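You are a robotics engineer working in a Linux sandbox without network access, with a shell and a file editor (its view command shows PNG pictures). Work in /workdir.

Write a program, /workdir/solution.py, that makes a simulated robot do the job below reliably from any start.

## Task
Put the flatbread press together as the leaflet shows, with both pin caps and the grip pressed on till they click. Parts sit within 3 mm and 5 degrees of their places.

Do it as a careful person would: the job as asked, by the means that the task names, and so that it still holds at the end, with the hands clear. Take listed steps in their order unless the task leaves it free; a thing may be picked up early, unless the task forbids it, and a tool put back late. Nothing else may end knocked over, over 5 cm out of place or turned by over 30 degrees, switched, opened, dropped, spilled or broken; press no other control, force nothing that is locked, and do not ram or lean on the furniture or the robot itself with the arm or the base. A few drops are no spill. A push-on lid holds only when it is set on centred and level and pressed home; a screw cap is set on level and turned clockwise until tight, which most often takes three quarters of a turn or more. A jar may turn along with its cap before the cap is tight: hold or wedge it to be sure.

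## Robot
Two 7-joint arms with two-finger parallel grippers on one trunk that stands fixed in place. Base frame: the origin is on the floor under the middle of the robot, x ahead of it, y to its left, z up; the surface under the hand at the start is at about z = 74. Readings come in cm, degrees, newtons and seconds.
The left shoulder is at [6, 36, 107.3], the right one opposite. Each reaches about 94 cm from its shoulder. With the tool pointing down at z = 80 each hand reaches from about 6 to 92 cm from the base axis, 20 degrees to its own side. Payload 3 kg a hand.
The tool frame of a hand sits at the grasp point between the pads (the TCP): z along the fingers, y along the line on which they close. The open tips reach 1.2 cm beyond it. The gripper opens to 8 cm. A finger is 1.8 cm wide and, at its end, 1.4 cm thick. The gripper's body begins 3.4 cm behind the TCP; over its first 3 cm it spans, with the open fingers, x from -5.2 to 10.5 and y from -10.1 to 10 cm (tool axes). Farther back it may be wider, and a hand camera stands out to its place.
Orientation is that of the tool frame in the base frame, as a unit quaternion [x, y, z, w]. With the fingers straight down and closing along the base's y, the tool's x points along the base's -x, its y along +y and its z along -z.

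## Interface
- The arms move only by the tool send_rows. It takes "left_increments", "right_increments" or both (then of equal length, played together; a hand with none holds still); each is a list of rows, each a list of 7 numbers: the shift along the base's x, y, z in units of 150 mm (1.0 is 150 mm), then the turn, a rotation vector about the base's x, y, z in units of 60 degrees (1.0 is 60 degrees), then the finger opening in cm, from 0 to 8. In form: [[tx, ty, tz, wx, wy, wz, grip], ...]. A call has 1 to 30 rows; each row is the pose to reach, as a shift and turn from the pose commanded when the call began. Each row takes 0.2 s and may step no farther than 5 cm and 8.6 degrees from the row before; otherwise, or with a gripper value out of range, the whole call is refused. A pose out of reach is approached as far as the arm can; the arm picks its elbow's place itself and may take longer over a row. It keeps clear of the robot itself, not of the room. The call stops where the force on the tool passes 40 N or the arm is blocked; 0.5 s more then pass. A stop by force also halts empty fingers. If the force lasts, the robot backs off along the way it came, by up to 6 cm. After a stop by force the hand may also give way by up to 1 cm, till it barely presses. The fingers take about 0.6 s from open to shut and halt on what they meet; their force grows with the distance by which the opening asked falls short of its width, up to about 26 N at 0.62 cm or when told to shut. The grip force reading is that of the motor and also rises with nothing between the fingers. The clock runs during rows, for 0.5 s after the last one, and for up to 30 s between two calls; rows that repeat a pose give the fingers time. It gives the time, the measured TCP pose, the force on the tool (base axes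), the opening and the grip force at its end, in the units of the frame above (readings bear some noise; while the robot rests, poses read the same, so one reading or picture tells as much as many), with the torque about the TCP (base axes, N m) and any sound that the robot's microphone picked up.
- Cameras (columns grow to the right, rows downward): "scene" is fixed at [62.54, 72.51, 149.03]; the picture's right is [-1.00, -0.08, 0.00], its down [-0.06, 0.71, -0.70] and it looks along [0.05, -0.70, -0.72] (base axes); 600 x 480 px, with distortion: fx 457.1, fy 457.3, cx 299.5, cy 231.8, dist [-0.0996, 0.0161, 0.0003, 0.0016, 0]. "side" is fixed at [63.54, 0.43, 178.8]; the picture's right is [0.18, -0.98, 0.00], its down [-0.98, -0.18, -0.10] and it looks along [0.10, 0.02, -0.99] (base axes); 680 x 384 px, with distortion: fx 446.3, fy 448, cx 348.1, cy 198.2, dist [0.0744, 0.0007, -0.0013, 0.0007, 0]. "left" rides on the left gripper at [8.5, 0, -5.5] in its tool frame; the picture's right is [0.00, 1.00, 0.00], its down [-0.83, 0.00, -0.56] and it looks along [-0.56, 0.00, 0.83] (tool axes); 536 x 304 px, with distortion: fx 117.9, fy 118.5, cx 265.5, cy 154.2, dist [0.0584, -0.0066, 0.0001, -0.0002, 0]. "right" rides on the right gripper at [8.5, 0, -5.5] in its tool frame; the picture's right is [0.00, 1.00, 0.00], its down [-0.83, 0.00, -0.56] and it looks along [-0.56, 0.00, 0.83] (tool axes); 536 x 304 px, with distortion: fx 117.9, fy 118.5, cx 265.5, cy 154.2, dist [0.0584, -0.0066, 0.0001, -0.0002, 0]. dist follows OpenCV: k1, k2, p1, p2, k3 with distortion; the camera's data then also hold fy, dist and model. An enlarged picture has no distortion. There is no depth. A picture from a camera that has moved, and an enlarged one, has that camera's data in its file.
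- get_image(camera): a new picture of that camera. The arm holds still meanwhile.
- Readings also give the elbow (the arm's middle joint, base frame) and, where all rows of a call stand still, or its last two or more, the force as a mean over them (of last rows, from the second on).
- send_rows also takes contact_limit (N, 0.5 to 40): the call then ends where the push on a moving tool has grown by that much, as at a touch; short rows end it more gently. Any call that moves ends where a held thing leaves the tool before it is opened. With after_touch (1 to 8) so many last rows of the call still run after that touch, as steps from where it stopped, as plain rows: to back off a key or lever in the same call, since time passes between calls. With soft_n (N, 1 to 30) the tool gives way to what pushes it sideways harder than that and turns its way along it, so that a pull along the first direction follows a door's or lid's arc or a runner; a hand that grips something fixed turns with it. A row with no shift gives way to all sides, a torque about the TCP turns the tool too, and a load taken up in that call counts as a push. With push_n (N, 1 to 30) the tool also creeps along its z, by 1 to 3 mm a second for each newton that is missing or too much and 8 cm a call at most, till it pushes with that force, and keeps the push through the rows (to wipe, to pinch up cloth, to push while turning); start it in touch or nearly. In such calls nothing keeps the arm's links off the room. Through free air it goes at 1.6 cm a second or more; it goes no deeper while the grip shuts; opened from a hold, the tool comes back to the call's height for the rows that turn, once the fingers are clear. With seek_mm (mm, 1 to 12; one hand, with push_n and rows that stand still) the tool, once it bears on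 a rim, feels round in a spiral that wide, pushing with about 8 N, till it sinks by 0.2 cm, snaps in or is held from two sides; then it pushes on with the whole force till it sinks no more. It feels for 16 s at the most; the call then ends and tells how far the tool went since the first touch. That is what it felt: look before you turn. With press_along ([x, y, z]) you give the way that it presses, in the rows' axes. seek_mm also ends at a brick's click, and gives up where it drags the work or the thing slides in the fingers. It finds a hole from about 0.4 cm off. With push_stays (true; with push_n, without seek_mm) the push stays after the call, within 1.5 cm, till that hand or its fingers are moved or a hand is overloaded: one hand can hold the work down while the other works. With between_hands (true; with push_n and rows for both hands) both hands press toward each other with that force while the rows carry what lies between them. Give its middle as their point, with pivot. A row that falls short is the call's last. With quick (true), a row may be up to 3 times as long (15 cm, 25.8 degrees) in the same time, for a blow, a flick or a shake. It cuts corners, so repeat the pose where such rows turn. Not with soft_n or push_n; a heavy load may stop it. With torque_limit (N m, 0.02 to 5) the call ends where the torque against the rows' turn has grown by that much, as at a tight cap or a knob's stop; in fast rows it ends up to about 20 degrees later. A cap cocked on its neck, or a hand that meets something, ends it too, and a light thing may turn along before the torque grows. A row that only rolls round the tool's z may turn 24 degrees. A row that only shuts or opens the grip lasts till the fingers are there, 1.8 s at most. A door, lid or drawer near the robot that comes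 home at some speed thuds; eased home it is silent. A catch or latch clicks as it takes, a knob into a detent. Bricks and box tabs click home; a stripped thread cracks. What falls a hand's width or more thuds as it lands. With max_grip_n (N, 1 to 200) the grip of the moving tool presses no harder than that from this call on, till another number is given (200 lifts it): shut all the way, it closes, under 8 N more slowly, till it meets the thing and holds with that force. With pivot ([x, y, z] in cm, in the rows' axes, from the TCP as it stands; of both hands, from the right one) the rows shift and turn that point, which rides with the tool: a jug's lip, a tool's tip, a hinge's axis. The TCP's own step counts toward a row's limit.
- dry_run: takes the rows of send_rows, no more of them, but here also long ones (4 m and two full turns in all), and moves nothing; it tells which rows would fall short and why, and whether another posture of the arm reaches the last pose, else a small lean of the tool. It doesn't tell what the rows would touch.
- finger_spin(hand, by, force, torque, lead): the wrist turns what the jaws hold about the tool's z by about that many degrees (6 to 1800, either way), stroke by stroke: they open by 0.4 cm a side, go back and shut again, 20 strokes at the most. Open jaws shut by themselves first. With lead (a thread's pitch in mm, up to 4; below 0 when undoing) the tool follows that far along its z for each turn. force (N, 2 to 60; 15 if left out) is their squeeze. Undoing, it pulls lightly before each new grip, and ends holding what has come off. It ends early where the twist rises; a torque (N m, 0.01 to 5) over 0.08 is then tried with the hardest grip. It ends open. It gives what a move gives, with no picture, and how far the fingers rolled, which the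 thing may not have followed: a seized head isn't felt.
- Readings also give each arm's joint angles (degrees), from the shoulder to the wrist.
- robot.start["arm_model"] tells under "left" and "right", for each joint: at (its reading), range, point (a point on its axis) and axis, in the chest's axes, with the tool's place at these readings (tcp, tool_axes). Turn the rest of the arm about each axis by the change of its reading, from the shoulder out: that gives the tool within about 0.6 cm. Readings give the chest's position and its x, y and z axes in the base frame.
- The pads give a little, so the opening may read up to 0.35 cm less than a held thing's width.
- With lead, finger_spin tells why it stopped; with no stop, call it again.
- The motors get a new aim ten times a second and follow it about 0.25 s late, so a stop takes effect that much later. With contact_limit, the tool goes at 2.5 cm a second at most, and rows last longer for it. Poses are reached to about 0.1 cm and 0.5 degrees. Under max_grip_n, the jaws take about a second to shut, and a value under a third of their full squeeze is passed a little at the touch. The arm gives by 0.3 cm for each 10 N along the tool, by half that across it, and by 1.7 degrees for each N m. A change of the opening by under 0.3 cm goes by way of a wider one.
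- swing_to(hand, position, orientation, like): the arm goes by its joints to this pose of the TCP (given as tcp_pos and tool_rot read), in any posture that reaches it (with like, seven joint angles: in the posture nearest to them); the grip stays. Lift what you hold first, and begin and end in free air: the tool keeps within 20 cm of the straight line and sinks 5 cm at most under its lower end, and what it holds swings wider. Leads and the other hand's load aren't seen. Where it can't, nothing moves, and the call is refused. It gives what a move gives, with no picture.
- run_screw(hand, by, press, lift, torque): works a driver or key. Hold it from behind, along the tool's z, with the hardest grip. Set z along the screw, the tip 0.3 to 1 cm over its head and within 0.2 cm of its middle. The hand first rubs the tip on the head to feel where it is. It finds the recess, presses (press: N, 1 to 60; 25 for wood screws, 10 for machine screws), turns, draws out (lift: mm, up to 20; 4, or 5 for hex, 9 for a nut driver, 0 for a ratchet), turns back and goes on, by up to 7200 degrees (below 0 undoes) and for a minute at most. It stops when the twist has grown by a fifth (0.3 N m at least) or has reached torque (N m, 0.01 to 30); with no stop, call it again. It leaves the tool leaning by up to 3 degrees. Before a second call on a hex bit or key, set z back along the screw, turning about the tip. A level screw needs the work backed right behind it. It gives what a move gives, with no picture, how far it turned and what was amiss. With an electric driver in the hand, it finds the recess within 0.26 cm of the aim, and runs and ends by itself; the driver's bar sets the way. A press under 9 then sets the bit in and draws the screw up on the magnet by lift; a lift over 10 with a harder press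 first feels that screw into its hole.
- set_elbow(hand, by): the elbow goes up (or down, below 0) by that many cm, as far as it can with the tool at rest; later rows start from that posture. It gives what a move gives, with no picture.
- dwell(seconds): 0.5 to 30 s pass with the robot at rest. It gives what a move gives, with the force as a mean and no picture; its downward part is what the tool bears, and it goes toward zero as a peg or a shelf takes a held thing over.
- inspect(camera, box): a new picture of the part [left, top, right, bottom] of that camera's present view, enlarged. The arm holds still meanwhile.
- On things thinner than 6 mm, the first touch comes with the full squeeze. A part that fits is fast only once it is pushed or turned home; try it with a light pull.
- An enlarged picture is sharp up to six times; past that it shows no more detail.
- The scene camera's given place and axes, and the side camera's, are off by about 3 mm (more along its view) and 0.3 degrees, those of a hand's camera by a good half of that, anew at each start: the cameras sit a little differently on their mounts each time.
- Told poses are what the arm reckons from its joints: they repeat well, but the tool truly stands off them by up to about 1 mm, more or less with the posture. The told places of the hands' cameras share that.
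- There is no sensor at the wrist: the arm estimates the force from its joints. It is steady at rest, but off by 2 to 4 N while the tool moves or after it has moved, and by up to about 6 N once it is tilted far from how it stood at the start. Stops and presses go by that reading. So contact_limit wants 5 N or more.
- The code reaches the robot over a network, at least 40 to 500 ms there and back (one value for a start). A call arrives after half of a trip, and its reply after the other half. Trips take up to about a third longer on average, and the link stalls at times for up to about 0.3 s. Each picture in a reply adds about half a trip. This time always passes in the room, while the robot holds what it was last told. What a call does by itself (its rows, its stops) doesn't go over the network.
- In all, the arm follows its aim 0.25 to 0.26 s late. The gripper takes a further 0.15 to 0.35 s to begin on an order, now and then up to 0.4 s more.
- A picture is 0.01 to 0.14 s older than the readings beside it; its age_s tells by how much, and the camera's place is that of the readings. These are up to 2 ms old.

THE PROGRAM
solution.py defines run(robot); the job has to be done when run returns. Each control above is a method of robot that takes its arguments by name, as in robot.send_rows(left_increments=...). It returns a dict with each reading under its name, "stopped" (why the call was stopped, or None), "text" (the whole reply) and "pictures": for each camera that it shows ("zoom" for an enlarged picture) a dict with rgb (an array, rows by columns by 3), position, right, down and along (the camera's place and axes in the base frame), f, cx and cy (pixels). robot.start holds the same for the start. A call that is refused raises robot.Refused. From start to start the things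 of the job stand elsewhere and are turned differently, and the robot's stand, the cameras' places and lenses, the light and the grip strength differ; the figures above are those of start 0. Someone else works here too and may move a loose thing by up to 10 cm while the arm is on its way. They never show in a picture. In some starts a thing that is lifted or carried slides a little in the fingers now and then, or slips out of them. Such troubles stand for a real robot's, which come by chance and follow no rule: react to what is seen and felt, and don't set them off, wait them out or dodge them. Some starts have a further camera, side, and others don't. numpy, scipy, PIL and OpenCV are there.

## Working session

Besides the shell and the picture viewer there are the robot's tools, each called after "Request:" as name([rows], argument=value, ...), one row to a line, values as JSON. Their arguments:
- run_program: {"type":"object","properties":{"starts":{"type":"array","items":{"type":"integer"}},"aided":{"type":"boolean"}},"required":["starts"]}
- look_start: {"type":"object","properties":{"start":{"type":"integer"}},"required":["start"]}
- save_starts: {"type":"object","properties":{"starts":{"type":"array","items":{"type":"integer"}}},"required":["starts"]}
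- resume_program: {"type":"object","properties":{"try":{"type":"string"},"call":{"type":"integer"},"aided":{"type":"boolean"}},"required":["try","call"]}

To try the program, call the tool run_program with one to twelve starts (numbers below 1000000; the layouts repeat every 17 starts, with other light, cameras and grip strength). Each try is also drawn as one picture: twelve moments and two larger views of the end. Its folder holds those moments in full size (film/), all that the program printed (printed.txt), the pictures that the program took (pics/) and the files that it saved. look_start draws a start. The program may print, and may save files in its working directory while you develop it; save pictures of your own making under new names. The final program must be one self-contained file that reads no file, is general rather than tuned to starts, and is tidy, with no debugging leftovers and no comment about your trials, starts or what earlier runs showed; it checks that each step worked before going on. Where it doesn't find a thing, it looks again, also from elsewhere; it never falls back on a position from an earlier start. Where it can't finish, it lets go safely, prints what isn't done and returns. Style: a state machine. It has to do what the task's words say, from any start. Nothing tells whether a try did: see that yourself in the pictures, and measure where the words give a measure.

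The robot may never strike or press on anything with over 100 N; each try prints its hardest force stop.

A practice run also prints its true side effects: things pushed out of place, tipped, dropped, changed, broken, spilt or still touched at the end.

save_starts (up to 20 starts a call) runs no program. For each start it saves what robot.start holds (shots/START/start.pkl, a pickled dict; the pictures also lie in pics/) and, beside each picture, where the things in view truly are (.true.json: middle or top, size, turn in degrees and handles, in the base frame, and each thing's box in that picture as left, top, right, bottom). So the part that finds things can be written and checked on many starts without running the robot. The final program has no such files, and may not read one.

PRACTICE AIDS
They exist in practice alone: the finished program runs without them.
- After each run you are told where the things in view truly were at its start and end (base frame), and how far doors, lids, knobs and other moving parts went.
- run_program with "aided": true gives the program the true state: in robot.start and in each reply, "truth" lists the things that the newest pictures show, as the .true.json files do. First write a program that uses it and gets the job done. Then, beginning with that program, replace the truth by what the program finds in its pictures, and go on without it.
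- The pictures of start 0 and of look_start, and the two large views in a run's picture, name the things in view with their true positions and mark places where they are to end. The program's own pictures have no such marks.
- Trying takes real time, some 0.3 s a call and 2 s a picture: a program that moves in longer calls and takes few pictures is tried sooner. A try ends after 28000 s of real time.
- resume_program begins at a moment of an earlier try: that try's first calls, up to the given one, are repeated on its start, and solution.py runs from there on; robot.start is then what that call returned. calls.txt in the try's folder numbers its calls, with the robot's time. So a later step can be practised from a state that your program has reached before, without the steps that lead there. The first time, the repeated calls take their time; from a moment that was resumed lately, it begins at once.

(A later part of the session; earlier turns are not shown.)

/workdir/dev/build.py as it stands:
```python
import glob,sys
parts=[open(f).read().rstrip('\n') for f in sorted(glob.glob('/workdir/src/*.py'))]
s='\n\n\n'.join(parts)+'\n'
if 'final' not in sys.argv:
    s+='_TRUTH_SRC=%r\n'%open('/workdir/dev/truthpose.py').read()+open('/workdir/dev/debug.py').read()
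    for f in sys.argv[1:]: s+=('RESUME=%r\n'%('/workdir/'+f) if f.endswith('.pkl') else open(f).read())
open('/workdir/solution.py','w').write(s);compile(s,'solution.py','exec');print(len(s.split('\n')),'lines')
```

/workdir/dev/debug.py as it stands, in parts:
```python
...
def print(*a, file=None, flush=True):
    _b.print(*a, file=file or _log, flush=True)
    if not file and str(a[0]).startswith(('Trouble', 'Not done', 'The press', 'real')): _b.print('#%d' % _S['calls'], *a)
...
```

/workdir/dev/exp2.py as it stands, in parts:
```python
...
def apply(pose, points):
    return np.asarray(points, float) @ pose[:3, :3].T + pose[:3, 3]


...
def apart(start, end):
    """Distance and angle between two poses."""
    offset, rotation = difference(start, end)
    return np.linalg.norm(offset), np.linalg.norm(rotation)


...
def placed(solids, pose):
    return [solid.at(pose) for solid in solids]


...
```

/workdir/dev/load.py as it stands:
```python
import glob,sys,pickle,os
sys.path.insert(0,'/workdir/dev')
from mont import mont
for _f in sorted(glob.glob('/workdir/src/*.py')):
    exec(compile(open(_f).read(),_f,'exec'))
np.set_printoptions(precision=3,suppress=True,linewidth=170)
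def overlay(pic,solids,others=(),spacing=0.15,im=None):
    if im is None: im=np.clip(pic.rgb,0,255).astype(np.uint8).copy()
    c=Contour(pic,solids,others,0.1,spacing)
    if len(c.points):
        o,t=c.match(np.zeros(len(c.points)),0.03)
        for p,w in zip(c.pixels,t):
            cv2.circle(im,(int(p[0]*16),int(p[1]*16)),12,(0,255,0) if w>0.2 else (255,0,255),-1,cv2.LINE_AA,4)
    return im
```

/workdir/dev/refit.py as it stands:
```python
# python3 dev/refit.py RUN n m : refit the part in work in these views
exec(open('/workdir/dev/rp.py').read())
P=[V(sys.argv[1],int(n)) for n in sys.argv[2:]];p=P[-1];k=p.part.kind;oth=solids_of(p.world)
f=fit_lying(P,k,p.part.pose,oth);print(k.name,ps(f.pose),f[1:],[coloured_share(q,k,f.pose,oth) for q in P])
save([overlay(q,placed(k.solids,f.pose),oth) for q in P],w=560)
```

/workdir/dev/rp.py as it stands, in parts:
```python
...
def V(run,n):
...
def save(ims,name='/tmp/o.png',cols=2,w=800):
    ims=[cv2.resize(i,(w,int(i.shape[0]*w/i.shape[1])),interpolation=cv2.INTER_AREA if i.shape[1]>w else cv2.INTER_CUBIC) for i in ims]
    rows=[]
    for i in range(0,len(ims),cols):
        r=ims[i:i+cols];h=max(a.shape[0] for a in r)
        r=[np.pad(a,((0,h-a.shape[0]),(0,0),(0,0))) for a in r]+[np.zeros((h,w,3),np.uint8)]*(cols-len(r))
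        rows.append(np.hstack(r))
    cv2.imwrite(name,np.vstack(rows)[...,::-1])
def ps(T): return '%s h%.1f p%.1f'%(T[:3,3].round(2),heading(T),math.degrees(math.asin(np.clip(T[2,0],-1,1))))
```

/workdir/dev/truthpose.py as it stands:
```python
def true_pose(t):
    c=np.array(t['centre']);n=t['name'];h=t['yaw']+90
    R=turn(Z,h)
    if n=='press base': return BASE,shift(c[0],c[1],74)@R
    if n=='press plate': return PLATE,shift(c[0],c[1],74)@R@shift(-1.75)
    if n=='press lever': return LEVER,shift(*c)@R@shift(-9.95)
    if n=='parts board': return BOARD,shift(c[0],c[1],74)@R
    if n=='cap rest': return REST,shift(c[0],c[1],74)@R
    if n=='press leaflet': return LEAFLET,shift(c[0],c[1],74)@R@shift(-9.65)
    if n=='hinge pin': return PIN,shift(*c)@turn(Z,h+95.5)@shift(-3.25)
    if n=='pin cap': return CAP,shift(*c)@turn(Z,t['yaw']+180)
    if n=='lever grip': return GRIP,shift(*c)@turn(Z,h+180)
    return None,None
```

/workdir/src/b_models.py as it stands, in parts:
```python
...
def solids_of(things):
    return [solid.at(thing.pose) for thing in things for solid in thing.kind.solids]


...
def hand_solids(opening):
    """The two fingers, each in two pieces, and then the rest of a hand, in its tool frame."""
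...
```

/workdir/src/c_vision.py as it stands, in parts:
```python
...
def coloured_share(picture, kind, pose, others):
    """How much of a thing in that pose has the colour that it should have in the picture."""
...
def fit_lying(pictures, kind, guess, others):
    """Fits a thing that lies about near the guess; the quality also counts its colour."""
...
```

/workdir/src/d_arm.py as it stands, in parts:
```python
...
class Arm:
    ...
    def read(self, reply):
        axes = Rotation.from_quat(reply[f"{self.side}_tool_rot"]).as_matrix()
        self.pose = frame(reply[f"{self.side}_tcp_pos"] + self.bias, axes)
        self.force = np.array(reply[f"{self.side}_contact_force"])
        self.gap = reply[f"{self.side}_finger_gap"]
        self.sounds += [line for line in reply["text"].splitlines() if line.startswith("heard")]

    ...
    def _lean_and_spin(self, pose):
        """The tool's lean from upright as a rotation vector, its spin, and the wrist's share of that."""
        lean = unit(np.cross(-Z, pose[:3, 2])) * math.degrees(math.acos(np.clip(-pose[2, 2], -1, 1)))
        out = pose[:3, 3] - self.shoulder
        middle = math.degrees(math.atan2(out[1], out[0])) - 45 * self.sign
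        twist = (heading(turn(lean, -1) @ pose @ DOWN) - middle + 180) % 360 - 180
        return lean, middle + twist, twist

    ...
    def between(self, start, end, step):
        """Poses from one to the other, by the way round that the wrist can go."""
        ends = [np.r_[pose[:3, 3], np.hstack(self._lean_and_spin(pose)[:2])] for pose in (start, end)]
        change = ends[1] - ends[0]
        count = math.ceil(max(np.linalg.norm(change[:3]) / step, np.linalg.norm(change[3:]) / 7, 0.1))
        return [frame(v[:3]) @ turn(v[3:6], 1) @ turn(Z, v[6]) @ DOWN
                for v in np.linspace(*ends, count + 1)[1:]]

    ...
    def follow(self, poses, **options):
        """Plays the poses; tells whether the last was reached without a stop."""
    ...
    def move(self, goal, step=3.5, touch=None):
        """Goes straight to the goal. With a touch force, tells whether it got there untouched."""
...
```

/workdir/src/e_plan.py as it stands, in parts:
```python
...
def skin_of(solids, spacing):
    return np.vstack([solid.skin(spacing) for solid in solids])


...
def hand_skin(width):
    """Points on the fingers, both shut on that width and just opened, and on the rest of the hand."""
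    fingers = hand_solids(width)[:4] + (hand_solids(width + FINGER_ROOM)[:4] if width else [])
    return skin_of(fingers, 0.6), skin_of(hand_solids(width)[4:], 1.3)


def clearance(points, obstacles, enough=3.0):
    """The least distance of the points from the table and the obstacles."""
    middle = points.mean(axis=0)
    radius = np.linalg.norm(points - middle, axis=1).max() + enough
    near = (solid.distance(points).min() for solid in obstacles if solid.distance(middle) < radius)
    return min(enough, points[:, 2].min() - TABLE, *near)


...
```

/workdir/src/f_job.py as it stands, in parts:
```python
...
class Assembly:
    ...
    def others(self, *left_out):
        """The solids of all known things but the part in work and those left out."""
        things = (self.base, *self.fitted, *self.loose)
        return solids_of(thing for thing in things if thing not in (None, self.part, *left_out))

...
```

```bash
cd /workdir && python3 dev/refit.py 020_start37 51 52;python3 dev/refit.py 020_start42 29 30; cat > dev/lg.sh <<'E'
#!/bin/bash
# dev/lg.sh RUN from to
awk -v a=$2 -v b=$3 '/^\[/{n=$2; gsub(/[#\]]/,"",n); on=(n+0>=a && n+0<=b)} on' /workdir/runs/$1/log.txt | sed 's/  */ /g; s/\[ /[/g' | cut -c1-${4:-130}
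E
chmod +x dev/lg.sh; dev/lg.sh 020_start40 36 84
```

```text
cap [61.72 17.06 80.54] h-90.1 p0.3 (np.float64(0.947783901361037), 112, np.float64(0.7643974514530495)) [np.float32(0.8505965), np.float32(0.71747315)]
cap [82.43  7.09 77.53] h-90.1 p0.1 (np.float64(0.9781668015317374), 112, np.float64(0.8706673532524811)) [np.float32(0.90229064), np.float32(0.768528)]
[72s #36] release 
[76s #39] check 
 part v16 q1.00/283 plate [72.07 13.59 75.9 ] h-0.1 p0.3 ERR [0.11 -0.02 -0.09] (-90.0,0)
 press v16 q0.92/343 [72.08 13.56 73.9 ] h-0.1 p0.0 ERR [0.08 0.06 -0.05] (-90.0,0)
The plate is in place.
[80s #44] approach 
 seek v18 pin q0.64 [62.34 -21.75 76.88] h86.5 p-4.9 ERR [0.13 -0.02 -0.39] (-98.0,90)
 part v18 q0.64/207 pin [62.34 -21.75 76.88] h86.5 p-4.9 ERR [0.13 -0.02 -0.39] (-98.0,90)
[87s #48] pick left cost 2.4 lean [-6. -12.] spin -93
 #50 l [62.21, -21.78, 77.16] F [-0.2, 0.0, -0.5] gap 3.28 0.1 
 #51 l [62.21, -21.76, 77.14] gap 1.87 36.1
 #52 l [62.25, -21.77, 80.59] gap 1.87 36.1
[99s #52] carry 
 load v19 q0.92/108 off [-0.09 0.01 -0.05] h-0.2 p1.1 ERR [0.16 -0.13 -0.36] (176.0,90)
 load v20 q0.88/108 off [-0.13 0.02 0.02] h-0.1 p-0.1 ERR [0.15 -0.14 -0.3 ] (-142.0,86)
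 press v20 q1.00/67 [72.16 13.63 73.9 ] h0.4 p0.0 ERR [0.16 0.13 -0.05] (-90.0,0)
[103s #56] line_up 
 load v21 q0.88/108 off [-0.15 0.03 0.03] h-0.1 p-1.1 ERR [0.18 -0.16 -0.39] (-137.0,85)
 press v21 q0.91/70 [72.1 13.53 73.9 ] h0.1 p0.0 ERR [0.1 0.03 -0.05] (-90.0,0)
[104s #58] slide_on 
 #60 l [82.39, 3.61, 77.61] F [-1.2, -1.0, -2.8] gap 1.87 36.0 ['TOUCH']
 #61 l [82.46, 3.02, 77.66] F [-0.6, 0.7, -1.8] gap 1.87 36.1 
[109s #61] line_up 
 load v22 q0.88/108 off [-0.15 0.02 0.05] h-0.1 p-1.5 ERR [0.13 -0.03 -0.41] (-128.0,84)
 press v22 q0.86/68 [72.09 13.56 73.9 ] h0.2 p0.0 ERR [0.09 0.06 -0.05] (-90.0,0)
[110s #63] slide_on 
 #65 l [82.41, 3.62, 77.71] F [0.6, -4.1, -1.5] gap 1.87 35.6 ['TOUCH']
 #66 l [82.47, 3.12, 77.65] F [-1.2, -0.5, -3.0] gap 1.87 35.7 
[114s #66] line_up 
 load v23 q0.87/108 off [-0.15 0.03 0.05] h-0.1 p-2.0 ERR [0.17 -0.07 -0.36] (-128.0,84)
 press v23 q0.92/86 [72.1 13.57 73.9 ] h0.1 p0.0 ERR [0.1 0.07 -0.05] (-90.0,0)
[115s #68] slide_on 
 #70 l [82.25, 3.64, 77.83] F [0.8, -2.6, -2.6] gap 1.87 36.1 ['TOUCH']
 #71 l [82.28, 3.05, 77.84] F [0.5, -1.7, -2.0] gap 1.87 36.2 
[120s #71] line_up 
 load v24 q0.90/108 off [-0.16 0.03 0.06] h-0.2 p-2.2 ERR [0.14 -0.06 -0.45] (-127.0,84)
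 press v24 q0.91/67 [72.1 13.57 73.9 ] h0.2 p0.0 ERR [0.1 0.07 -0.05] (-90.0,0)
[121s #73] slide_on 
 #75 l [82.6, 3.64, 77.5] F [-0.9, -0.7, -1.8] gap 1.87 36.5 ['TOUCH']
 #76 l [82.68, 3.13, 77.48] F [-1.4, -0.8, -0.3] gap 1.87 36.1 
[125s #76] line_up 
 load v25 q0.90/108 off [-0.15 0.03 0.06] h-0.1 p-2.2 ERR [0.17 -0.06 -0.37] (-124.0,83)
 press v25 q0.98/68 [72.05 13.56 73.9 ] h0.2 p0.0 ERR [0.05 0.06 -0.05] (-90.0,0)
[126s #78] slide_on 
 #80 l [82.26, 3.62, 77.5] F [0.6, 0.2, -2.8] gap 1.87 36.2 ['TOUCH']
 #81 l [82.28, 3.09, 77.48] F [-0.2, -0.1, -3.9] gap 1.87 36.7 
[131s #81] line_up 
 load v26 q0.89/108 off [-0.15 0.03 0.07] h-0.2 p-2.4 ERR [0.2 -0.12 -0.42] (-125.0,83)
 press v26 q0.94/75 [72.08 13.61 73.9 ] h0.4 p0.0 ERR [0.08 0.01 -0.05] (-90.0,0)
[132s #83] slide_on 
 #85 l [82.62, 3.73, 77.8] F [1.2, -0.8, -2.1] gap 1.87 35.5 ['TOUCH']
 #86 l [82.67, 3.13, 77.73] F [0.2, -1.9, -0.9] gap 1.87 36.5 
```

```bash
cd /workdir && cat > /tmp/t.py <<'E'
exec(open('/workdir/dev/rp.py').read())
ims=[]
P=[V('020_start40',n) for n in (17,18)];p=P[-1];k=p.part.kind;oth=solids_of(p.world)
T=min((T for kk,T in p.true if kk is PIN),key=lambda T:apart(T,p.part.pose)[0])
for g in (p.part.pose,T):
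    f=fit_lying(P,k,g,oth);print(k.name,ps(g),ps(f.pose),np.round(f[1:],2),[coloured_share(q,k,f.pose,oth) for q in P])
ims+=[overlay(q,placed(k.solids,f.pose),oth) for q in P]
for n in (19,21):
    q=V('020_start40',n);ims.append(overlay(q,solids_of([q.load]),solids_of(q.world)))
save(ims,w=700)
E
python3 /tmp/t.py
```

```text
pin [ 62.31 -21.79  76.83] h88.3 p-1.7 [ 62.34 -21.75  76.88] h86.5 p-4.9 [  0.64 207.     0.33] [np.float32(0.9782565), np.float32(0.9590985)]
pin [ 62.26 -21.75  77.  ] h87.5 p0.0 [ 62.34 -21.75  76.88] h86.5 p-4.9 [  0.64 206.     0.33] [np.float32(0.9782565), np.float32(0.9590985)]
```

View /tmp/o.png

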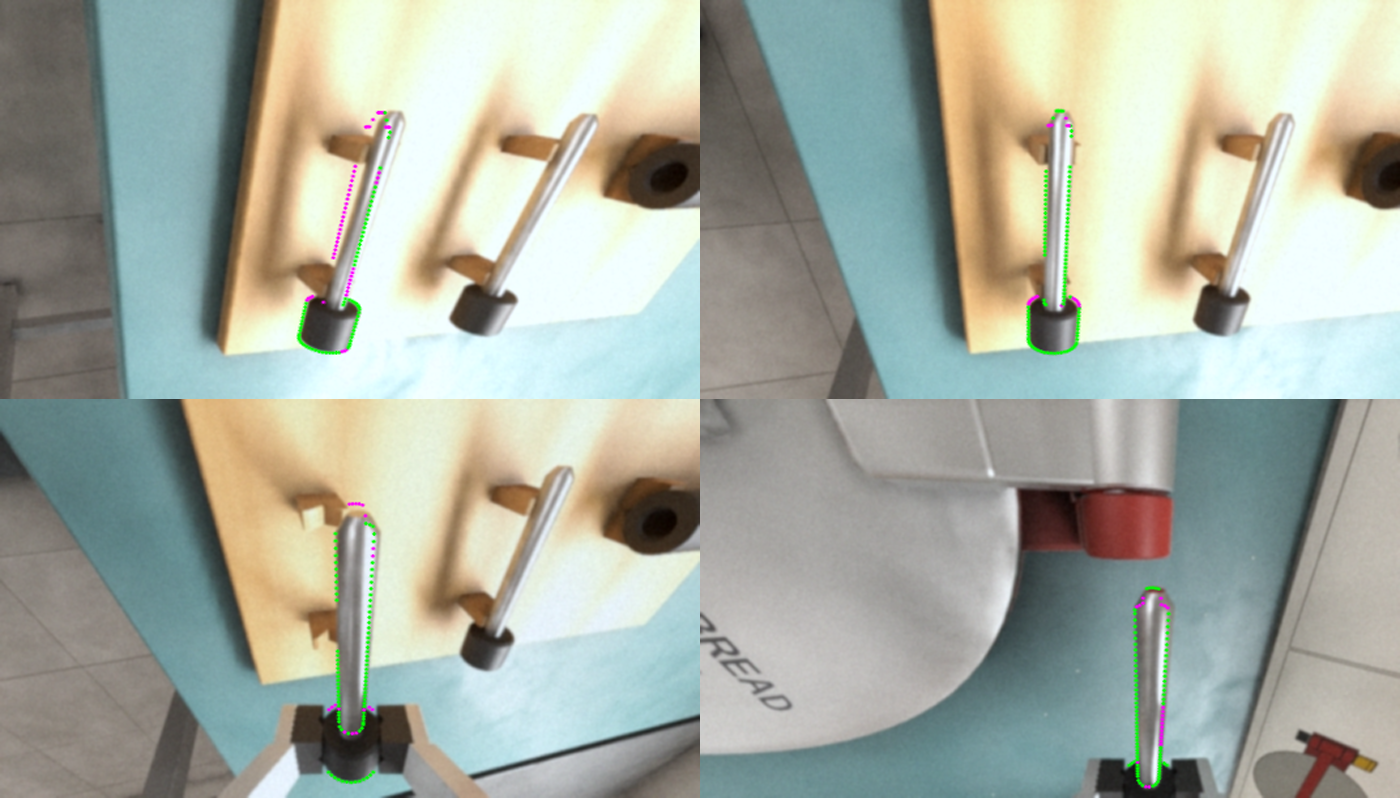

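```bash
cd /workdir; dev/lg.sh 020_start40 106 128; echo ...; dev/lg.sh 020_start40 196 212 170
```

```text
[158s #106] line_up 
Trouble: the pin does not go into its place.
[158s #106] recover 
[162s #109] lay_down 
 #111 l [62.3, -21.78, 77.18] F [-0.8, -1.3, 1.0] gap 1.87 36.2 
[171s #113] approach 
 seek v32 pin q0.57 [62.35 -21.8 76.86] h87.1 p-4.2 ERR [0.11 -0.07 -0.38] (177.0,90)
 part v32 q0.60/209 pin [62.35 -21.82 76.84] h87.0 p-4.3 ERR [0.11 -0.08 -0.4 ] (177.0,90)
[175s #118] pick left cost 2.5 lean [-5. -12.] spin -93
 #120 l [62.28, -21.88, 77.09] F [-1.1, -1.4, -0.3] gap 3.28 0.1 
 #121 l [62.28, -21.88, 77.07] gap 1.87 36.3
 #122 l [62.26, -21.84, 80.5] gap 1.87 35.9
[188s #122] carry 
 load v33 q0.93/109 off [-0.02 0.01 0.07] h-0.0 p0.2 ERR [0.12 -0.09 -0.35] (176.0,90)
 load v34 q0.92/108 off [-0.13 0.03 0.09] h0.0 p-0.9 ERR [0.15 -0.19 -0.36] (-160.0,87)
 press v34 q0.97/66 [72.09 13.56 73.9 ] h1.2 p0.0 ERR [0.09 -0.04 -0.05] (-89.0,0)
[193s #126] line_up 
 load v35 q0.87/108 off [-0.15 0.03 0.09] h0.1 p-1.6 ERR [0.2 -0.2 -0.41] (-154.0,85)
 press v35 q0.90/68 [72.08 13.57 73.9 ] h1.2 p0.0 ERR [0.08 -0.03 -0.05] (-89.0,0)
[194s #128] slide_on 
 #130 l [82.59, 3.69, 77.75] F [0.4, -1.1, -0.4] gap 1.87 35.8 ['TOUCH']
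 #131 l [82.62, 3.31, 77.64] F [0.1, -1.6, -0.8] gap 1.87 36.7 
...
[280s #197] line_up 
 load v49 q0.90/108 off [0.1 -0.01 0.17] h-0.6 p-0.7 ERR [0.04 0.05 0.15] (167.0,91)
 press v49 q0.93/70 [72.07 13.57 73.9 ] h2.6 p-0.0 ERR [0.07 -0.23 -0.01] (-89.0,0)
[281s #199] slide_on 
 #201 l [82.77, 4.05, 77.59] F [0.0, -0.3, -0.6] gap 1.87 36.3 ['TOUCH']
 #202 l [82.85, 3.27, 77.5] F [0.3, -0.3, -2.4] gap 1.87 36.1 
[286s #202] line_up 
 load v50 q0.89/108 off [0.11 0. 0.2 ] h-0.4 p-1.6 ERR [0.04 0.12 0.11] (162.0,91)
 press v50 q0.97/64 [72.02 13.6 73.9 ] h2.7 p-0.0 ERR [0.02 -0.2 0.07] (-88.0,0)
[287s #204] slide_on 
 #205 l [82.67, 3.71, 78.57] F [0.3, -1.4, -1.9] gap 1.87 36.4 ['left hand out of reach, approached as far as the arm can: row 2 (row 2: the arm is stretched; short by 0.
Trouble: the left arm was stopped on its way.
[288s #205] recover 
[291s #208] carry 
 load v51 q0.85/121 off [0.1 -0.01 0.1 ] h-0.2 p-0.9 ERR [0.08 0.1 0.1 ] (124.0,92)
 #210 l [82.73, 3.8, 84.02] F [0.1, -1.1, -2.6] gap 1.87 36.3 ['left hand out of reach, approached as far as the arm can: row 1 (row 1: the arm is stretched; short by 0.3
Trouble: the left arm was stopped on its way.
[293s #210] recover 
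```

```bash
cd /workdir && grep -n "approach" runs/020_start45/log.txt | tail -3; dev/lg.sh 020_start45 186 217; echo ...; dev/lg.sh 020_start45 257 300
```

```text
131:[259s #158] approach 
157:[312s #190] approach 
234:[436s #264] approach 
[312s #190] approach 
 part v55 q0.97/150 grip [77.47 -33.38 76.76] h176.2 p1.0 ERR [0.02 0.11 -0.25] (-94.0,91) mouth 0.24/0.01
[326s #197] pick right cost 2.6 lean [-1. -19.] spin 176
 #199 r [76.56, -33.4, 77.1] F [-0.9, 0.9, 1.0] gap 3.7 0.1 
 #200 r [76.57, -33.41, 77.11] gap 2.33 29.8
 #201 r [76.51, -33.39, 80.6] gap 2.33 29.8
[334s #201] carry 
 load v56 q1.00/94 off [0.05 -0.01 0.01] h-0.2 p-0.9 ERR [-0.11 0.06 -0.18] (-94.0,91)
 load v57 q0.94/103 off [0.04 -0.01 0.02] h-0.2 p-0.6 ERR [-0.1 0.1 -0.11] (-91.0,90)
 load v58 q0.98/109 off [0.02 -0.02 -0. ] h-0.1 p-0.4 ERR [-0.01 0.07 -0.09] (-91.0,90)
 press v58 q0.95/238 [72.05 -1.42 73.9 ] h0.0 p0.0 ERR [0.05 0.08 -0.05] (-90.0,0)
 hinged v58 q0.92/389 lever [-10.4 0.05 6.6 ] h-0.0 p-0.0 ERR [0.1 0.03 -0.1 ] (-90.0,90)
[342s #207] line_up 
 load v59 q0.96/109 off [0.02 -0.01 0.01] h-0.1 p-0.5 ERR [-0.07 0.1 -0.1 ] (-90.0,90)
 press v59 q0.97/29 [72.05 -1.42 73.9 ] h0.0 p0.0 ERR [0.05 0.08 -0.05] (-90.0,0)
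[343s #209] slide_on 
 #211 r [83.43, -1.49, 80.82] F [0.0, 0.7, -0.3] gap 2.33 30.4 ['TOUCH']
 #212 r [86.09, -1.46, 80.7] F [0.7, 2.3, -0.4] gap 2.33 30.1 
[352s #212] line_up 
 load v60 q0.97/109 off [0.02 -0.01 0.02] h-0.1 p-0.7 ERR [-0.06 0.06 -0.12] (-90.0,90)
 press v60 q1.00/28 [72.05 -1.42 73.9 ] h0.0 p0.0 ERR [0.05 0.08 -0.05] (-90.0,0)
[353s #214] slide_on 
 #216 r [83.39, -1.57, 80.86] F [1.2, 3.4, 0.0] gap 2.33 30.0 ['TOUCH']
 #217 r [86.1, -1.47, 80.83] F [1.4, 1.1, 0.1] gap 2.33 29.8 
[361s #217] line_up 
 load v61 q0.96/109 off [0.02 -0.01 0.02] h-0.1 p-0.7 ERR [-0.06 0.02 -0.15] (-90.0,91)
 press v61 q1.00/34 [72.05 -1.42 73.9 ] h0.0 p0.0 ERR [0.05 0.08 -0.05] (-90.0,0)
...
[423s #257] line_up 
Trouble: the grip does not go into its place.
[423s #257] recover 
[426s #260] lay_down 
 #262 r [76.59, -33.27, 77.12] F [0.1, 0.3, 4.1] gap 2.33 30.0 
[436s #264] approach 
 part v70 q0.94/153 grip [77.54 -33.35 76.88] h175.9 p-0.7 ERR [-0.01 0.04 -0.12] (-94.0,90) mouth 0.20/0.01
[441s #269] pick right cost 3.1 lean [-1. -21.] spin 176
 #271 r [76.68, -33.35, 77.19] F [1.0, 0.8, 1.2] gap 3.67 0.0 
 #272 r [76.68, -33.35, 77.19] gap 2.31 29.8
 #273 r [76.64, -33.34, 80.77] gap 2.31 29.6
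[450s #273] carry 
 load v71 q0.96/108 off [0.06 -0.01 -0.05] h0.2 p0.2 ERR [0.03 0.04 -0.15] (-94.0,90)
 load v72 q0.96/99 off [0.08 -0.01 -0.06] h0.1 p0.4 ERR [0.01 0.08 -0.08] (-90.0,90)
 load v73 q0.99/110 off [0.08 -0.02 -0.09] h0.2 p0.7 ERR [-0.1 0.04 -0.1 ] (-91.0,91)
 press v73 q0.95/234 [72.03 -1.41 73.9 ] h0.2 p0.0 ERR [0.03 0.09 -0.05] (-90.0,0)
 hinged v73 q0.91/373 lever [-10.4 0.07 6.6 ] h-1.8 p-0.0 ERR [0.08 0.05 -0.1 ] (-92.0,90)
[457s #279] line_up 
 load v74 q0.95/110 off [0.07 -0.01 -0.08] h0.2 p0.7 ERR [0. 0.06 -0.17] (-92.0,90)
 press v74 q1.00/12 [72.03 -1.41 73.9 ] h0.2 p0.0 ERR [0.03 0.09 -0.05] (-90.0,0)
[458s #281] slide_on 
 #283 r [83.41, -2.19, 80.87] F [-1.3, 0.8, 1.8] gap 2.31 29.9 ['TOUCH']
 #284 r [86.08, -2.21, 80.79] F [1.0, 1.3, 0.7] gap 2.31 29.9 
[467s #284] line_up 
 load v75 q0.95/110 off [0.07 -0.01 -0.08] h0.2 p0.7 ERR [-0.02 0.09 -0.14] (-92.0,90)
 press v75 q1.00/12 [72.03 -1.41 73.9 ] h0.2 p0.0 ERR [0.03 0.09 -0.05] (-90.0,0)
[468s #286] slide_on 
 #288 r [83.41, -2.02, 80.87] F [0.8, 1.6, 0.6] gap 2.31 29.7 ['TOUCH']
 #289 r [86.16, -2.13, 80.83] F [0.3, 2.2, 0.7] gap 2.31 30.2 
[476s #289] line_up 
 load v76 q0.94/110 off [0.07 -0.01 -0.08] h0.2 p0.6 ERR [-0.01 0.09 -0.12] (-92.0,90)
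 press v76 q1.00/11 [72.03 -1.41 73.9 ] h0.2 p0.0 ERR [0.03 0.09 -0.05] (-90.0,0)
[477s #291] slide_on 
 #293 r [81.11, -2.11, 80.77] F [3.9, 1.4, -0.2] gap 2.31 30.1 
[484s #293] press 
 #294 r [80.99, -2.04, 80.75] F [3.2, 1.1, -0.3] gap 2.31 30.2 ['heard: snap']
[485s #294] release 
[488s #297] check 
 part v78 q0.94/170 grip [81.88 -1.83 80.37] h179.0 p0.4 ERR [0.03 0.17 -0.23] (-91.0,90) mouth 0.29/0.01
 press v78 q0.98/305 [72.03 -1.44 73.9 ] h0.1 p0.0 ERR [0.03 0.06 -0.05] (-90.0,0)
The grip is in place.
```

```bash
cd /workdir && cat > /tmp/exp.py <<'E'
def experiment(job):
    arm=job.arm;start,end=job.way.poses
    arm.move(start,1.0)
    _b.print('F0',arm.force)
    pts=hand_skin(GRIP.width)
    for i,pose in enumerate(arm.between(start,end,0.2)):
        arm.follow([pose])
        _b.print(arm.pose[:3,3],(arm.pose-pose)[:3,3],arm.force,'%.2f %.2f'%(clearance(apply(arm.pose,skin_of(hand_solids(2.3)[:4],.3)),job.others()),clearance(apply(arm.pose,pts[1]),job.others())),arm.sounds)
        if np.linalg.norm(arm.force)>20: break
E
python3 dev/build.py runs/020_start45/st209_slide_on.pkl /tmp/exp.py
```

```text
1530 lines
```

Request:
resume_program(try="020_start45", call=209, aided=true)

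```text
start 45: the program ran to its end; ended at 367 s after 27 calls; force stops 0; side effects: press grip is still touched; picture: runs/021_start45/film.png
truly, at the start (base frame, cm): press plate middle [67.2, 26.3, 76.0], turned -45.0 degrees; press lever middle [71.0, -23.0, 77.0], turned -94.0 degrees; hinge pin middle [68.2, -34.9, 77.0], turned -99.0 degrees; hinge pin middle [60.7, -34.4, 77.0], turned -99.0 degrees; pin cap middle [84.6, 20.4, 76.6], turned 93.0 degrees; pin cap middle [84.3, 27.4, 76.6], turned 93.0 degrees; lever grip middle [77.6, -33.5, 77.0], turned -94.0 degrees; parts board middle [70.3, -30.5, 75.5], turned -94.0 degrees; press base middle [72.0, -1.5, 77.8], turned -90.0 degrees; cap rest middle [84.5, 23.9, 75.1], turned -87.0 degrees
truly, at the end (base frame, cm): press plate middle [73.7, -1.4, 78.0], turned -90.0 degrees; press lever middle [71.5, -1.5, 80.6], turned -90.0 degrees; hinge pin middle [61.6, -1.7, 80.5], turned -179.0 degrees; hinge pin middle [82.4, -1.7, 77.5], turned -180.0 degrees; pin cap middle [61.6, 2.1, 80.5], turned 0.0 degrees; pin cap middle [82.4, 2.1, 77.5], turned 180.0 degrees; lever grip middle [82.1, -1.5, 80.6], turned -90.0 degrees; press base middle [72.0, -1.5, 77.8], turned -90.0 degrees; press leaflet middle [104.2, -9.7, 87.3], turned -105.0 degrees; cap rest middle [84.4, 23.9, 75.1], turned -86.0 degrees; parts board middle [70.3, -30.5, 75.5], turned -94.0 degrees
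F0 [0.8 1.7 0.6]
[85.94 -1.54 80.66] [ 0.08 -0.08 -0.  ] [ 1.1  2.3 -0.7] 2.08 2.12 []
[85.74 -1.47 80.62] [ 0.08 -0.01 -0.04] [0.3 1.4 0.5] 1.88 2.07 []
[85.54 -1.43 80.65] [ 0.08  0.03 -0.01] [1.9 2.4 0.3] 1.70 1.98 []
[85.31 -1.42 80.62] [ 0.04  0.04 -0.04] [ 0.9  0.6 -1.3] 1.47 1.85 []
[85.1  -1.46 80.64] [ 0.03 -0.01 -0.02] [1.1 1.7 0.7] 1.29 1.80 []
[84.9  -1.46 80.63] [ 0.02 -0.01 -0.03] [1.1 1.3 0.2] 1.10 1.75 []
[84.74 -1.48 80.6 ] [ 0.06 -0.03 -0.06] [ 1.1  2.1 -0.4] 0.95 1.71 []
[84.46 -1.45 80.6 ] [-0.02  0.   -0.06] [ 0.4  2.2 -0.5] 0.71 1.69 []
[84.25 -1.46 80.6 ] [-0.04 -0.01 -0.06] [ 0.   2.5 -0.2] 0.53 1.69 []
[84.14 -1.51 80.6 ] [ 0.05 -0.06 -0.06] [ 0.9  2.4 -0.4] 0.44 1.71 []
[83.89 -1.48 80.63] [-0.   -0.03 -0.03] [ 0.4  1.4 -0.8] 0.28 1.73 []
[83.68 -1.46 80.63] [-0.02 -0.01 -0.03] [0.2 0.7 1.6] 0.14 1.72 []
[83.5  -1.45 80.64] [-0.    0.   -0.02] [ 2.4  2.4 -0.5] 0.05 1.71 []
[83.48 -1.45 80.64] [ 0.17  0.   -0.02] [ 8.3  3.3 -0.9] 0.05 1.70 []
[83.43 -1.49 80.69] [ 0.32 -0.04  0.03] [12.1  6.3 -0.3] 0.07 1.73 []
[83.33 -1.51 80.72] [ 0.42 -0.06  0.06] [16.5  6.1 -1.2] 0.05 1.75 []
[82.84 -1.58 80.85] [ 0.12 -0.13  0.19] [3.7 1.  3.3] 0.11 1.94 []
[82.62 -1.57 80.85] [ 0.1  -0.12  0.19] [4.6 1.1 3.2] 0.15 1.94 []
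[82.48 -1.54 80.86] [ 0.15 -0.09  0.2 ] [5.5 1.7 2.8] 0.20 1.94 []
[82.15 -1.52 80.78] [ 0.02 -0.07  0.12] [3.7 2.1 3. ] 0.23 1.87 []
[81.93 -1.49 80.7 ] [-0.   -0.04  0.04] [3.3 0.9 3.4] 0.22 1.79 []
[81.63 -1.45 80.59] [-0.11  0.   -0.07] [0.2 0.1 1.9] 0.21 1.68 []
[81.49 -1.51 80.61] [-0.05 -0.06 -0.05] [-0.1  2.   0. ] 0.28 1.72 []
[81.28 -1.49 80.58] [-0.06 -0.04 -0.08] [ 0.3  2.  -0.1] 0.31 1.68 []
[81.1  -1.45 80.58] [-0.05  0.   -0.08] [ 0.1  1.3 -1.5] 0.37 1.67 []
[81.04 -1.51 80.65] [ 0.09 -0.06 -0.01] [ 3.7  1.5 -1.6] 0.46 1.74 []
```

```bash
cd /workdir; grep -n "measured one\|out of reach" runs/020_start3[569]/log.txt | cut -c1-220; dev/lg.sh 020_start36 14 24; echo ...; dev/lg.sh 020_start36 160 186 | grep -v "^ #"; echo ...;  dev/lg.sh 020_start36 208 276 | grep -v seek
```

```text
[9s #16] approach 
 part v10 q0.98/299 plate [66.6 38.11 73.8 ] h-125.3 p0.6 ERR [0.1 0.1 -0.18] (145.0,0)
[45s #21] pick left cost 0.2 lean [-0. 0.] spin 55
 #23 l [66.2, 37.6, 76.52] F [-0.4, 0.6, 1.0] gap 2.79 0.0 
 #24 l [66.2, 37.6, 76.52] gap 0.0 26.0
Trouble: the fingers closed to 0.0 cm, which is not the plate.
[53s #24] recover 
...
[256s #162] release 
[259s #165] check 
 part v48 q0.87/114 pin [61.55 4.07 80.39] h90.7 p5.3 ERR [-0.1 -0.1 0.09] (-81.0,89)
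 press v48 q0.98/302 [71.97 8.53 73.9 ] h0.4 p-0.0 ERR [-0.03 0.03 -0.05] (-90.0,0)
The lever's pin is in place.
Trouble: no cap lies where a hand can take it.
[263s #170] recover 
[266s #173] survey 
 seek v51 leaflet q0.98 [99.62 -4.68 73.9 ] h8.3 p0.0
 seek v54 leaflet q1.00 [99.67 -4.82 73.9 ] h7.9 p0.0
 seek v53 base q0.95 [71.89 8.52 73.9 ] h0.2 p-0.0 ERR [-0.11 0.02 -0.05] (-90.0,0)
 seek v53 cap q0.95 [85.2 37.05 76.21] h-87.2 p-6.1 ERR [0.1 0.05 -0.39] (-6.0,90)
 seek v53 grip q0.98 [80.36 -24.53 76.18] h172.9 p0.7 ERR [0.11 -0.15 -0.82] (-97.0,91)
 seek v53 parts board q0.96 [73.16 -21.02 73.9 ] h-6.9 p-0.0 ERR [-0.14 -0.02 -0.15] (-97.0,0)
 seek v53 cap rest q0.96 [85.05 33.47 73.9 ] h-4.8 p-0.0 ERR [0.15 -0.03 -0.15] (-93.0,0)
[276s #183] approach 
 part v56 q0.93/61 cap [85.21 36.9 76.44] h-94.6 p1.0 ERR [0.11 -0.1 -0.16] (-6.0,90) mouth 0.20/0.00
...
[334s #210] check 
 part v61 q0.55/112 cap [61.67 12.17 80.48] h-89.9 p-0.1 ERR [0.07 -0.03 -0.02] (0.0,90) mouth 0.21/-0.04
 press v61 q0.83/291 [72.06 8.49 73.9 ] h-0.0 p-0.0 ERR [0.06 -0.01 -0.05] (-90.0,0)
The lever's pin cap is in place.
[337s #215] approach 
 part v63 q1.00/151 grip [80.24 -24.33 76.79] h173.2 p1.5 ERR [-0.01 0.06 -0.22] (-97.0,91) mouth 1.32/0.00
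 part v65 q0.95/153 grip [80.15 -24.28 76.86] h-7.2 p0.0 ERR [-0.4 0.14 -0.14] (-97.0,91) mouth 0.06/0.01
 part v67 q0.76/156 grip [80.37 -24.32 76.8 ] h173.3 p1.8 ERR [0.12 0.06 -0.2 ] (-97.0,91) mouth 1.91/0.01
Trouble: the grip does not look the same twice.
[367s #231] recover 
[371s #234] approach 
 part v69 q0.99/154 grip [80.15 -24.29 76.76] h-7.2 p-0.1 ERR [-0.4 0.13 -0.24] (-97.0,91) mouth 0.08/0.01
 part v71 q0.98/151 grip [80.17 -24.32 76.91] h173.4 p2.0 ERR [-0.08 0.06 -0.1 ] (-97.0,91) mouth 1.46/0.01
[387s #244] pick right cost 11.0 lean [0. 2.] spin -7
 #246 r [80.17, -24.39, 77.21] F [0.0, 1.4, 2.2] gap 3.69 0.1 
 #247 r [80.17, -24.36, 77.22] gap 2.3 32.3
 #248 r [80.14, -24.36, 80.72] gap 2.3 33.4
[396s #248] carry 
 load v72 q1.00/91 off [-0.05 0.01 -0.09] h-0.4 p-0.3 ERR [-0.07 0.02 -0.14] (-97.0,91)
[396s #249] lay_down 
 #252 r [67.02, -4.45, 75.49] F [0.0, 1.0, 4.3] gap 2.28 32.8 
[405s #254] approach 
 part v74 q0.95/168 grip [67.13 -3.9 75.25] h-179.9 p-1.7 ERR [-0.02 0. 0.05] (-90.0,89) mouth 0.24/0.01
[417s #260] pick left cost 3.7 lean [8. -22.] spin -181
 #262 l [66.87, -4.05, 75.91] F [-0.1, -1.0, 3.0] gap 3.72 0.1 ['TOUCH']
Trouble: the hand met something on its way down to the grip.
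[424s #262] recover 
[428s #266] approach 
 part v76 q1.00/164 grip [67.13 -3.88 75.11] h180.0 p0.4 ERR [-0.02 0.02 -0.09] (-90.0,89) mouth 1.42/0.01
 part v78 q0.93/168 grip [67.11 -3.89 75.2 ] h180.0 p-1.6 ERR [-0.04 0.01 0. ] (-90.0,89) mouth 0.21/0.02
```

```bash
cd /workdir
grep -n -B9 -A4 "force on\|blocked" runs/020_start35/log.txt | sed 's/  */ /g' | cut -c1-200; dev/lg.sh 020_start36 25 32 | head -4; python3 - <<'E'
exec(open('/workdir/dev/rp.py').read())
a=Arm.__new__(Arm);a.sign=1;a.shoulder=np.array([6,36,107.3])
for n in (21,49,50,51):
    T=V('020_start40',n).d['tool'];w=(T[:3,3]-a.shoulder)@T[:3,:3]-20.7*Z
    print(n,T[:3,3],a._lean_and_spin(T),71.9 - math.hypot(w[2], math.hypot(*w[:2]) - 8.8))
E
grep -E "^#(20[0-9]|21[0-9])" runs/020_start40/follow.txt | sed 's/  */ /g'| cut -c1-150
```

```text
165- #205 r [83.63, -20.54, 80.74] gap 2.29 22.4
166-[424s #205] carry 
167- load v58 q1.00/83 off [ 0.03 0.01 -0.02] h-0.4 p-0.2 ERR [-0.09 -0.03 -0.08] (-69.0,91)
168-[424s #206] lay_down 
169- #209 r [61.2, -6.93, 75.47] F [-0.8, 0.2, 3.2] gap 2.29 21.8 
170-[436s #211] approach 
171- part v60 q0.92/167 grip [62.02 -7.5 75.14] h179.7 p-0.5 ERR [-0.03 -0.1 -0.06] (-90.0,89) mouth 0.20/0.01
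172-[449s #217] pick left cost 1.7 lean [ -0. -20.] spin -180
173- #219 l [61.16, -7.46, 75.52] F [-0.9, 0.9, 3.3] gap 3.67 0.0 
174: #220 l [61.16, -7.53, 75.51] F [0.8, -1.3, 1.3] gap 2.31 2.2 ['stopped in row 1 (left hand): the force on the tool passed its limit at 40 N (the readings are from after the ']
175- #221 l [61.14, -7.5, 79.04] gap 2.21 22.6
176-[460s #221] carry 
177- load v61 q0.84/107 off [-0.07 -0.02 -0.6 ] h0.2 p-0.9 ERR [-0.12 0. 0.08] (-90.0,90)
178- load v62 q0.96/105 off [-0.03 -0.02 -0.67] h0.3 p-0.7 ERR [-0.07 -0.07 0.01] (-91.0,91)
[56s #27] approach 
 seek v12 plate q0.98 [69.87 29.04 73.9 ] h-125.0 p-0.0 ERR [0.09 -0.01 -0.1 ] (145.0,0)
 part v12 q0.98/242 plate [69.87 29.04 73.9 ] h-125.0 p-0.0 ERR [0.09 -0.01 -0.1 ] (145.0,0)
[59s #32] pick left cost 0.2 lean [1. 1.] spin 55
21 [82.559  3.238 79.651] (array([ -0.125, -16.082,   0.   ]), -89.57510114688242, -21.407700367403606) 1.6884643025799875
49 [82.85   3.505 79.708] (array([  0.787, -15.255,   0.   ]), -87.2054857520195, -19.284737023411367) 1.2268688150199836
50 [82.998  3.566 79.442] (array([  1.682, -13.498,   0.   ]), -86.68768509527843, -18.845191568961155) 0.5200746898522084
51 [82.75   3.745 84.909] (array([  1.229, -10.776,   0.   ]), -86.31282132008332, -18.518150049082067) 0.620425611782423
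#200 slide_on l 3 by [ 0.07 0.02 -2.15] [0.33 1.42 0.58] err [-0.06 0.05 -0.04] [ 0.07 -0.28 0.45] F [-0.1 -2.2 -0.4]
#201 slide_on l 24 by [-0.27 5.84 -0. ] [-0. 0. -0.] err [ 0.16 -5.28 0.01] [-0.28 -0.53 0.07] F [ 0. -0.3 -0.6]
#202 slide_on l 4 by [ 0.04 -0.79 0. ] [-0. -0. -0.] err [ 0.04 0.01 -0.09] [ 0.4 0.42 -0.03] F [ 0.3 -0.3 -2.4]
#203 line_up l 2 by [0.07 0.24 1.99] [ 0.28 0.53 -0.07] err [ 0.08 0.02 -0.07] [0.44 0.23 0. ] F [-0.3 -1.1 -1.3]
#205 slide_on l 2 by [-0.13 0.21 -1.83] [-0.54 5.48 0.06] err [-0.16 -0.03 0.94] [ 0.12 -2.82 0.29] F [ 0.3 -1.4 -1.9]
#206 recover l 1 by [0. 0. 0.] [0. 0. 0.] err [0.01 0. 0.03] [-0.16 -0.01 -0.02] F [ 0.4 -1.1 -2.4]
#207 recover r 1 by [0. 0. 0.] [0. 0. 0.] err [0.06 0.09 0. ] [ 0.34 0. -0.11] F [1.8 2. 2.2]
#208 recover l 3 by [0. 0. 6.35] [ 0. -0. -0.] err [ 0.01 0.03 -0.03] [-0. 0. 0.] F [ 0.8 -1.1 -2. ]
#210 carry l 1 by [ 0.09 0.02 -1.21] [-0.31 2.82 -0.58] err [-0.06 0.06 0.3 ] [ 0.22 -0.61 0.08] F [ 0.1 -1.1 -2.6]
#211 recover l 1 by [0. 0. 0.] [0. 0. 0.] err [ 0. -0.05 0.03] [-0.16 -0. -0.01] F [ 0.9 -1. -2.1]
#212 recover r 1 by [0. 0. 0.] [0. 0. 0.] err [0.07 0.1 0. ] [ 0.34 0. -0.11] F [0.8 1.9 1.6]
#213 recover l 1 by [0. 0. 0.9] [-0. -0. 0.] err [-0.04 -0.07 -0.07] [-0.16 -0. -0.01] F [ 1.8 -0.4 -3.5]
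#215 carry l 1 by [ 0.09 0. -1.16] [-0.14 0.58 -0.1 ] err [-0.22 0.08 0.08] [0.21 0.12 0.1 ] F [ 0.3 0.9 -2.1]
#216 carry l 1 by [0. 0. 0.] [0. 0. 0.] err [-0.21 0.11 0.09] [ 0.21 -0.04 0.1 ] F [ 0.3 1.3 -1.7]
#218 carry l 2 by [ 0.23 0.45 -1.94] [-0.92 7.84 0.6 ] err [-0.27 -0.47 1.92] [ 0.99 -8. -0.61] F [ 0.9 0.9 -2. ]
#219 give_up r 1 by [0. 0. 0.] [0. 0. 0.] err [0.07 0.11 0. ] [ 0.34 0. -0.11] F [-0.5 2.6 2.1]
```

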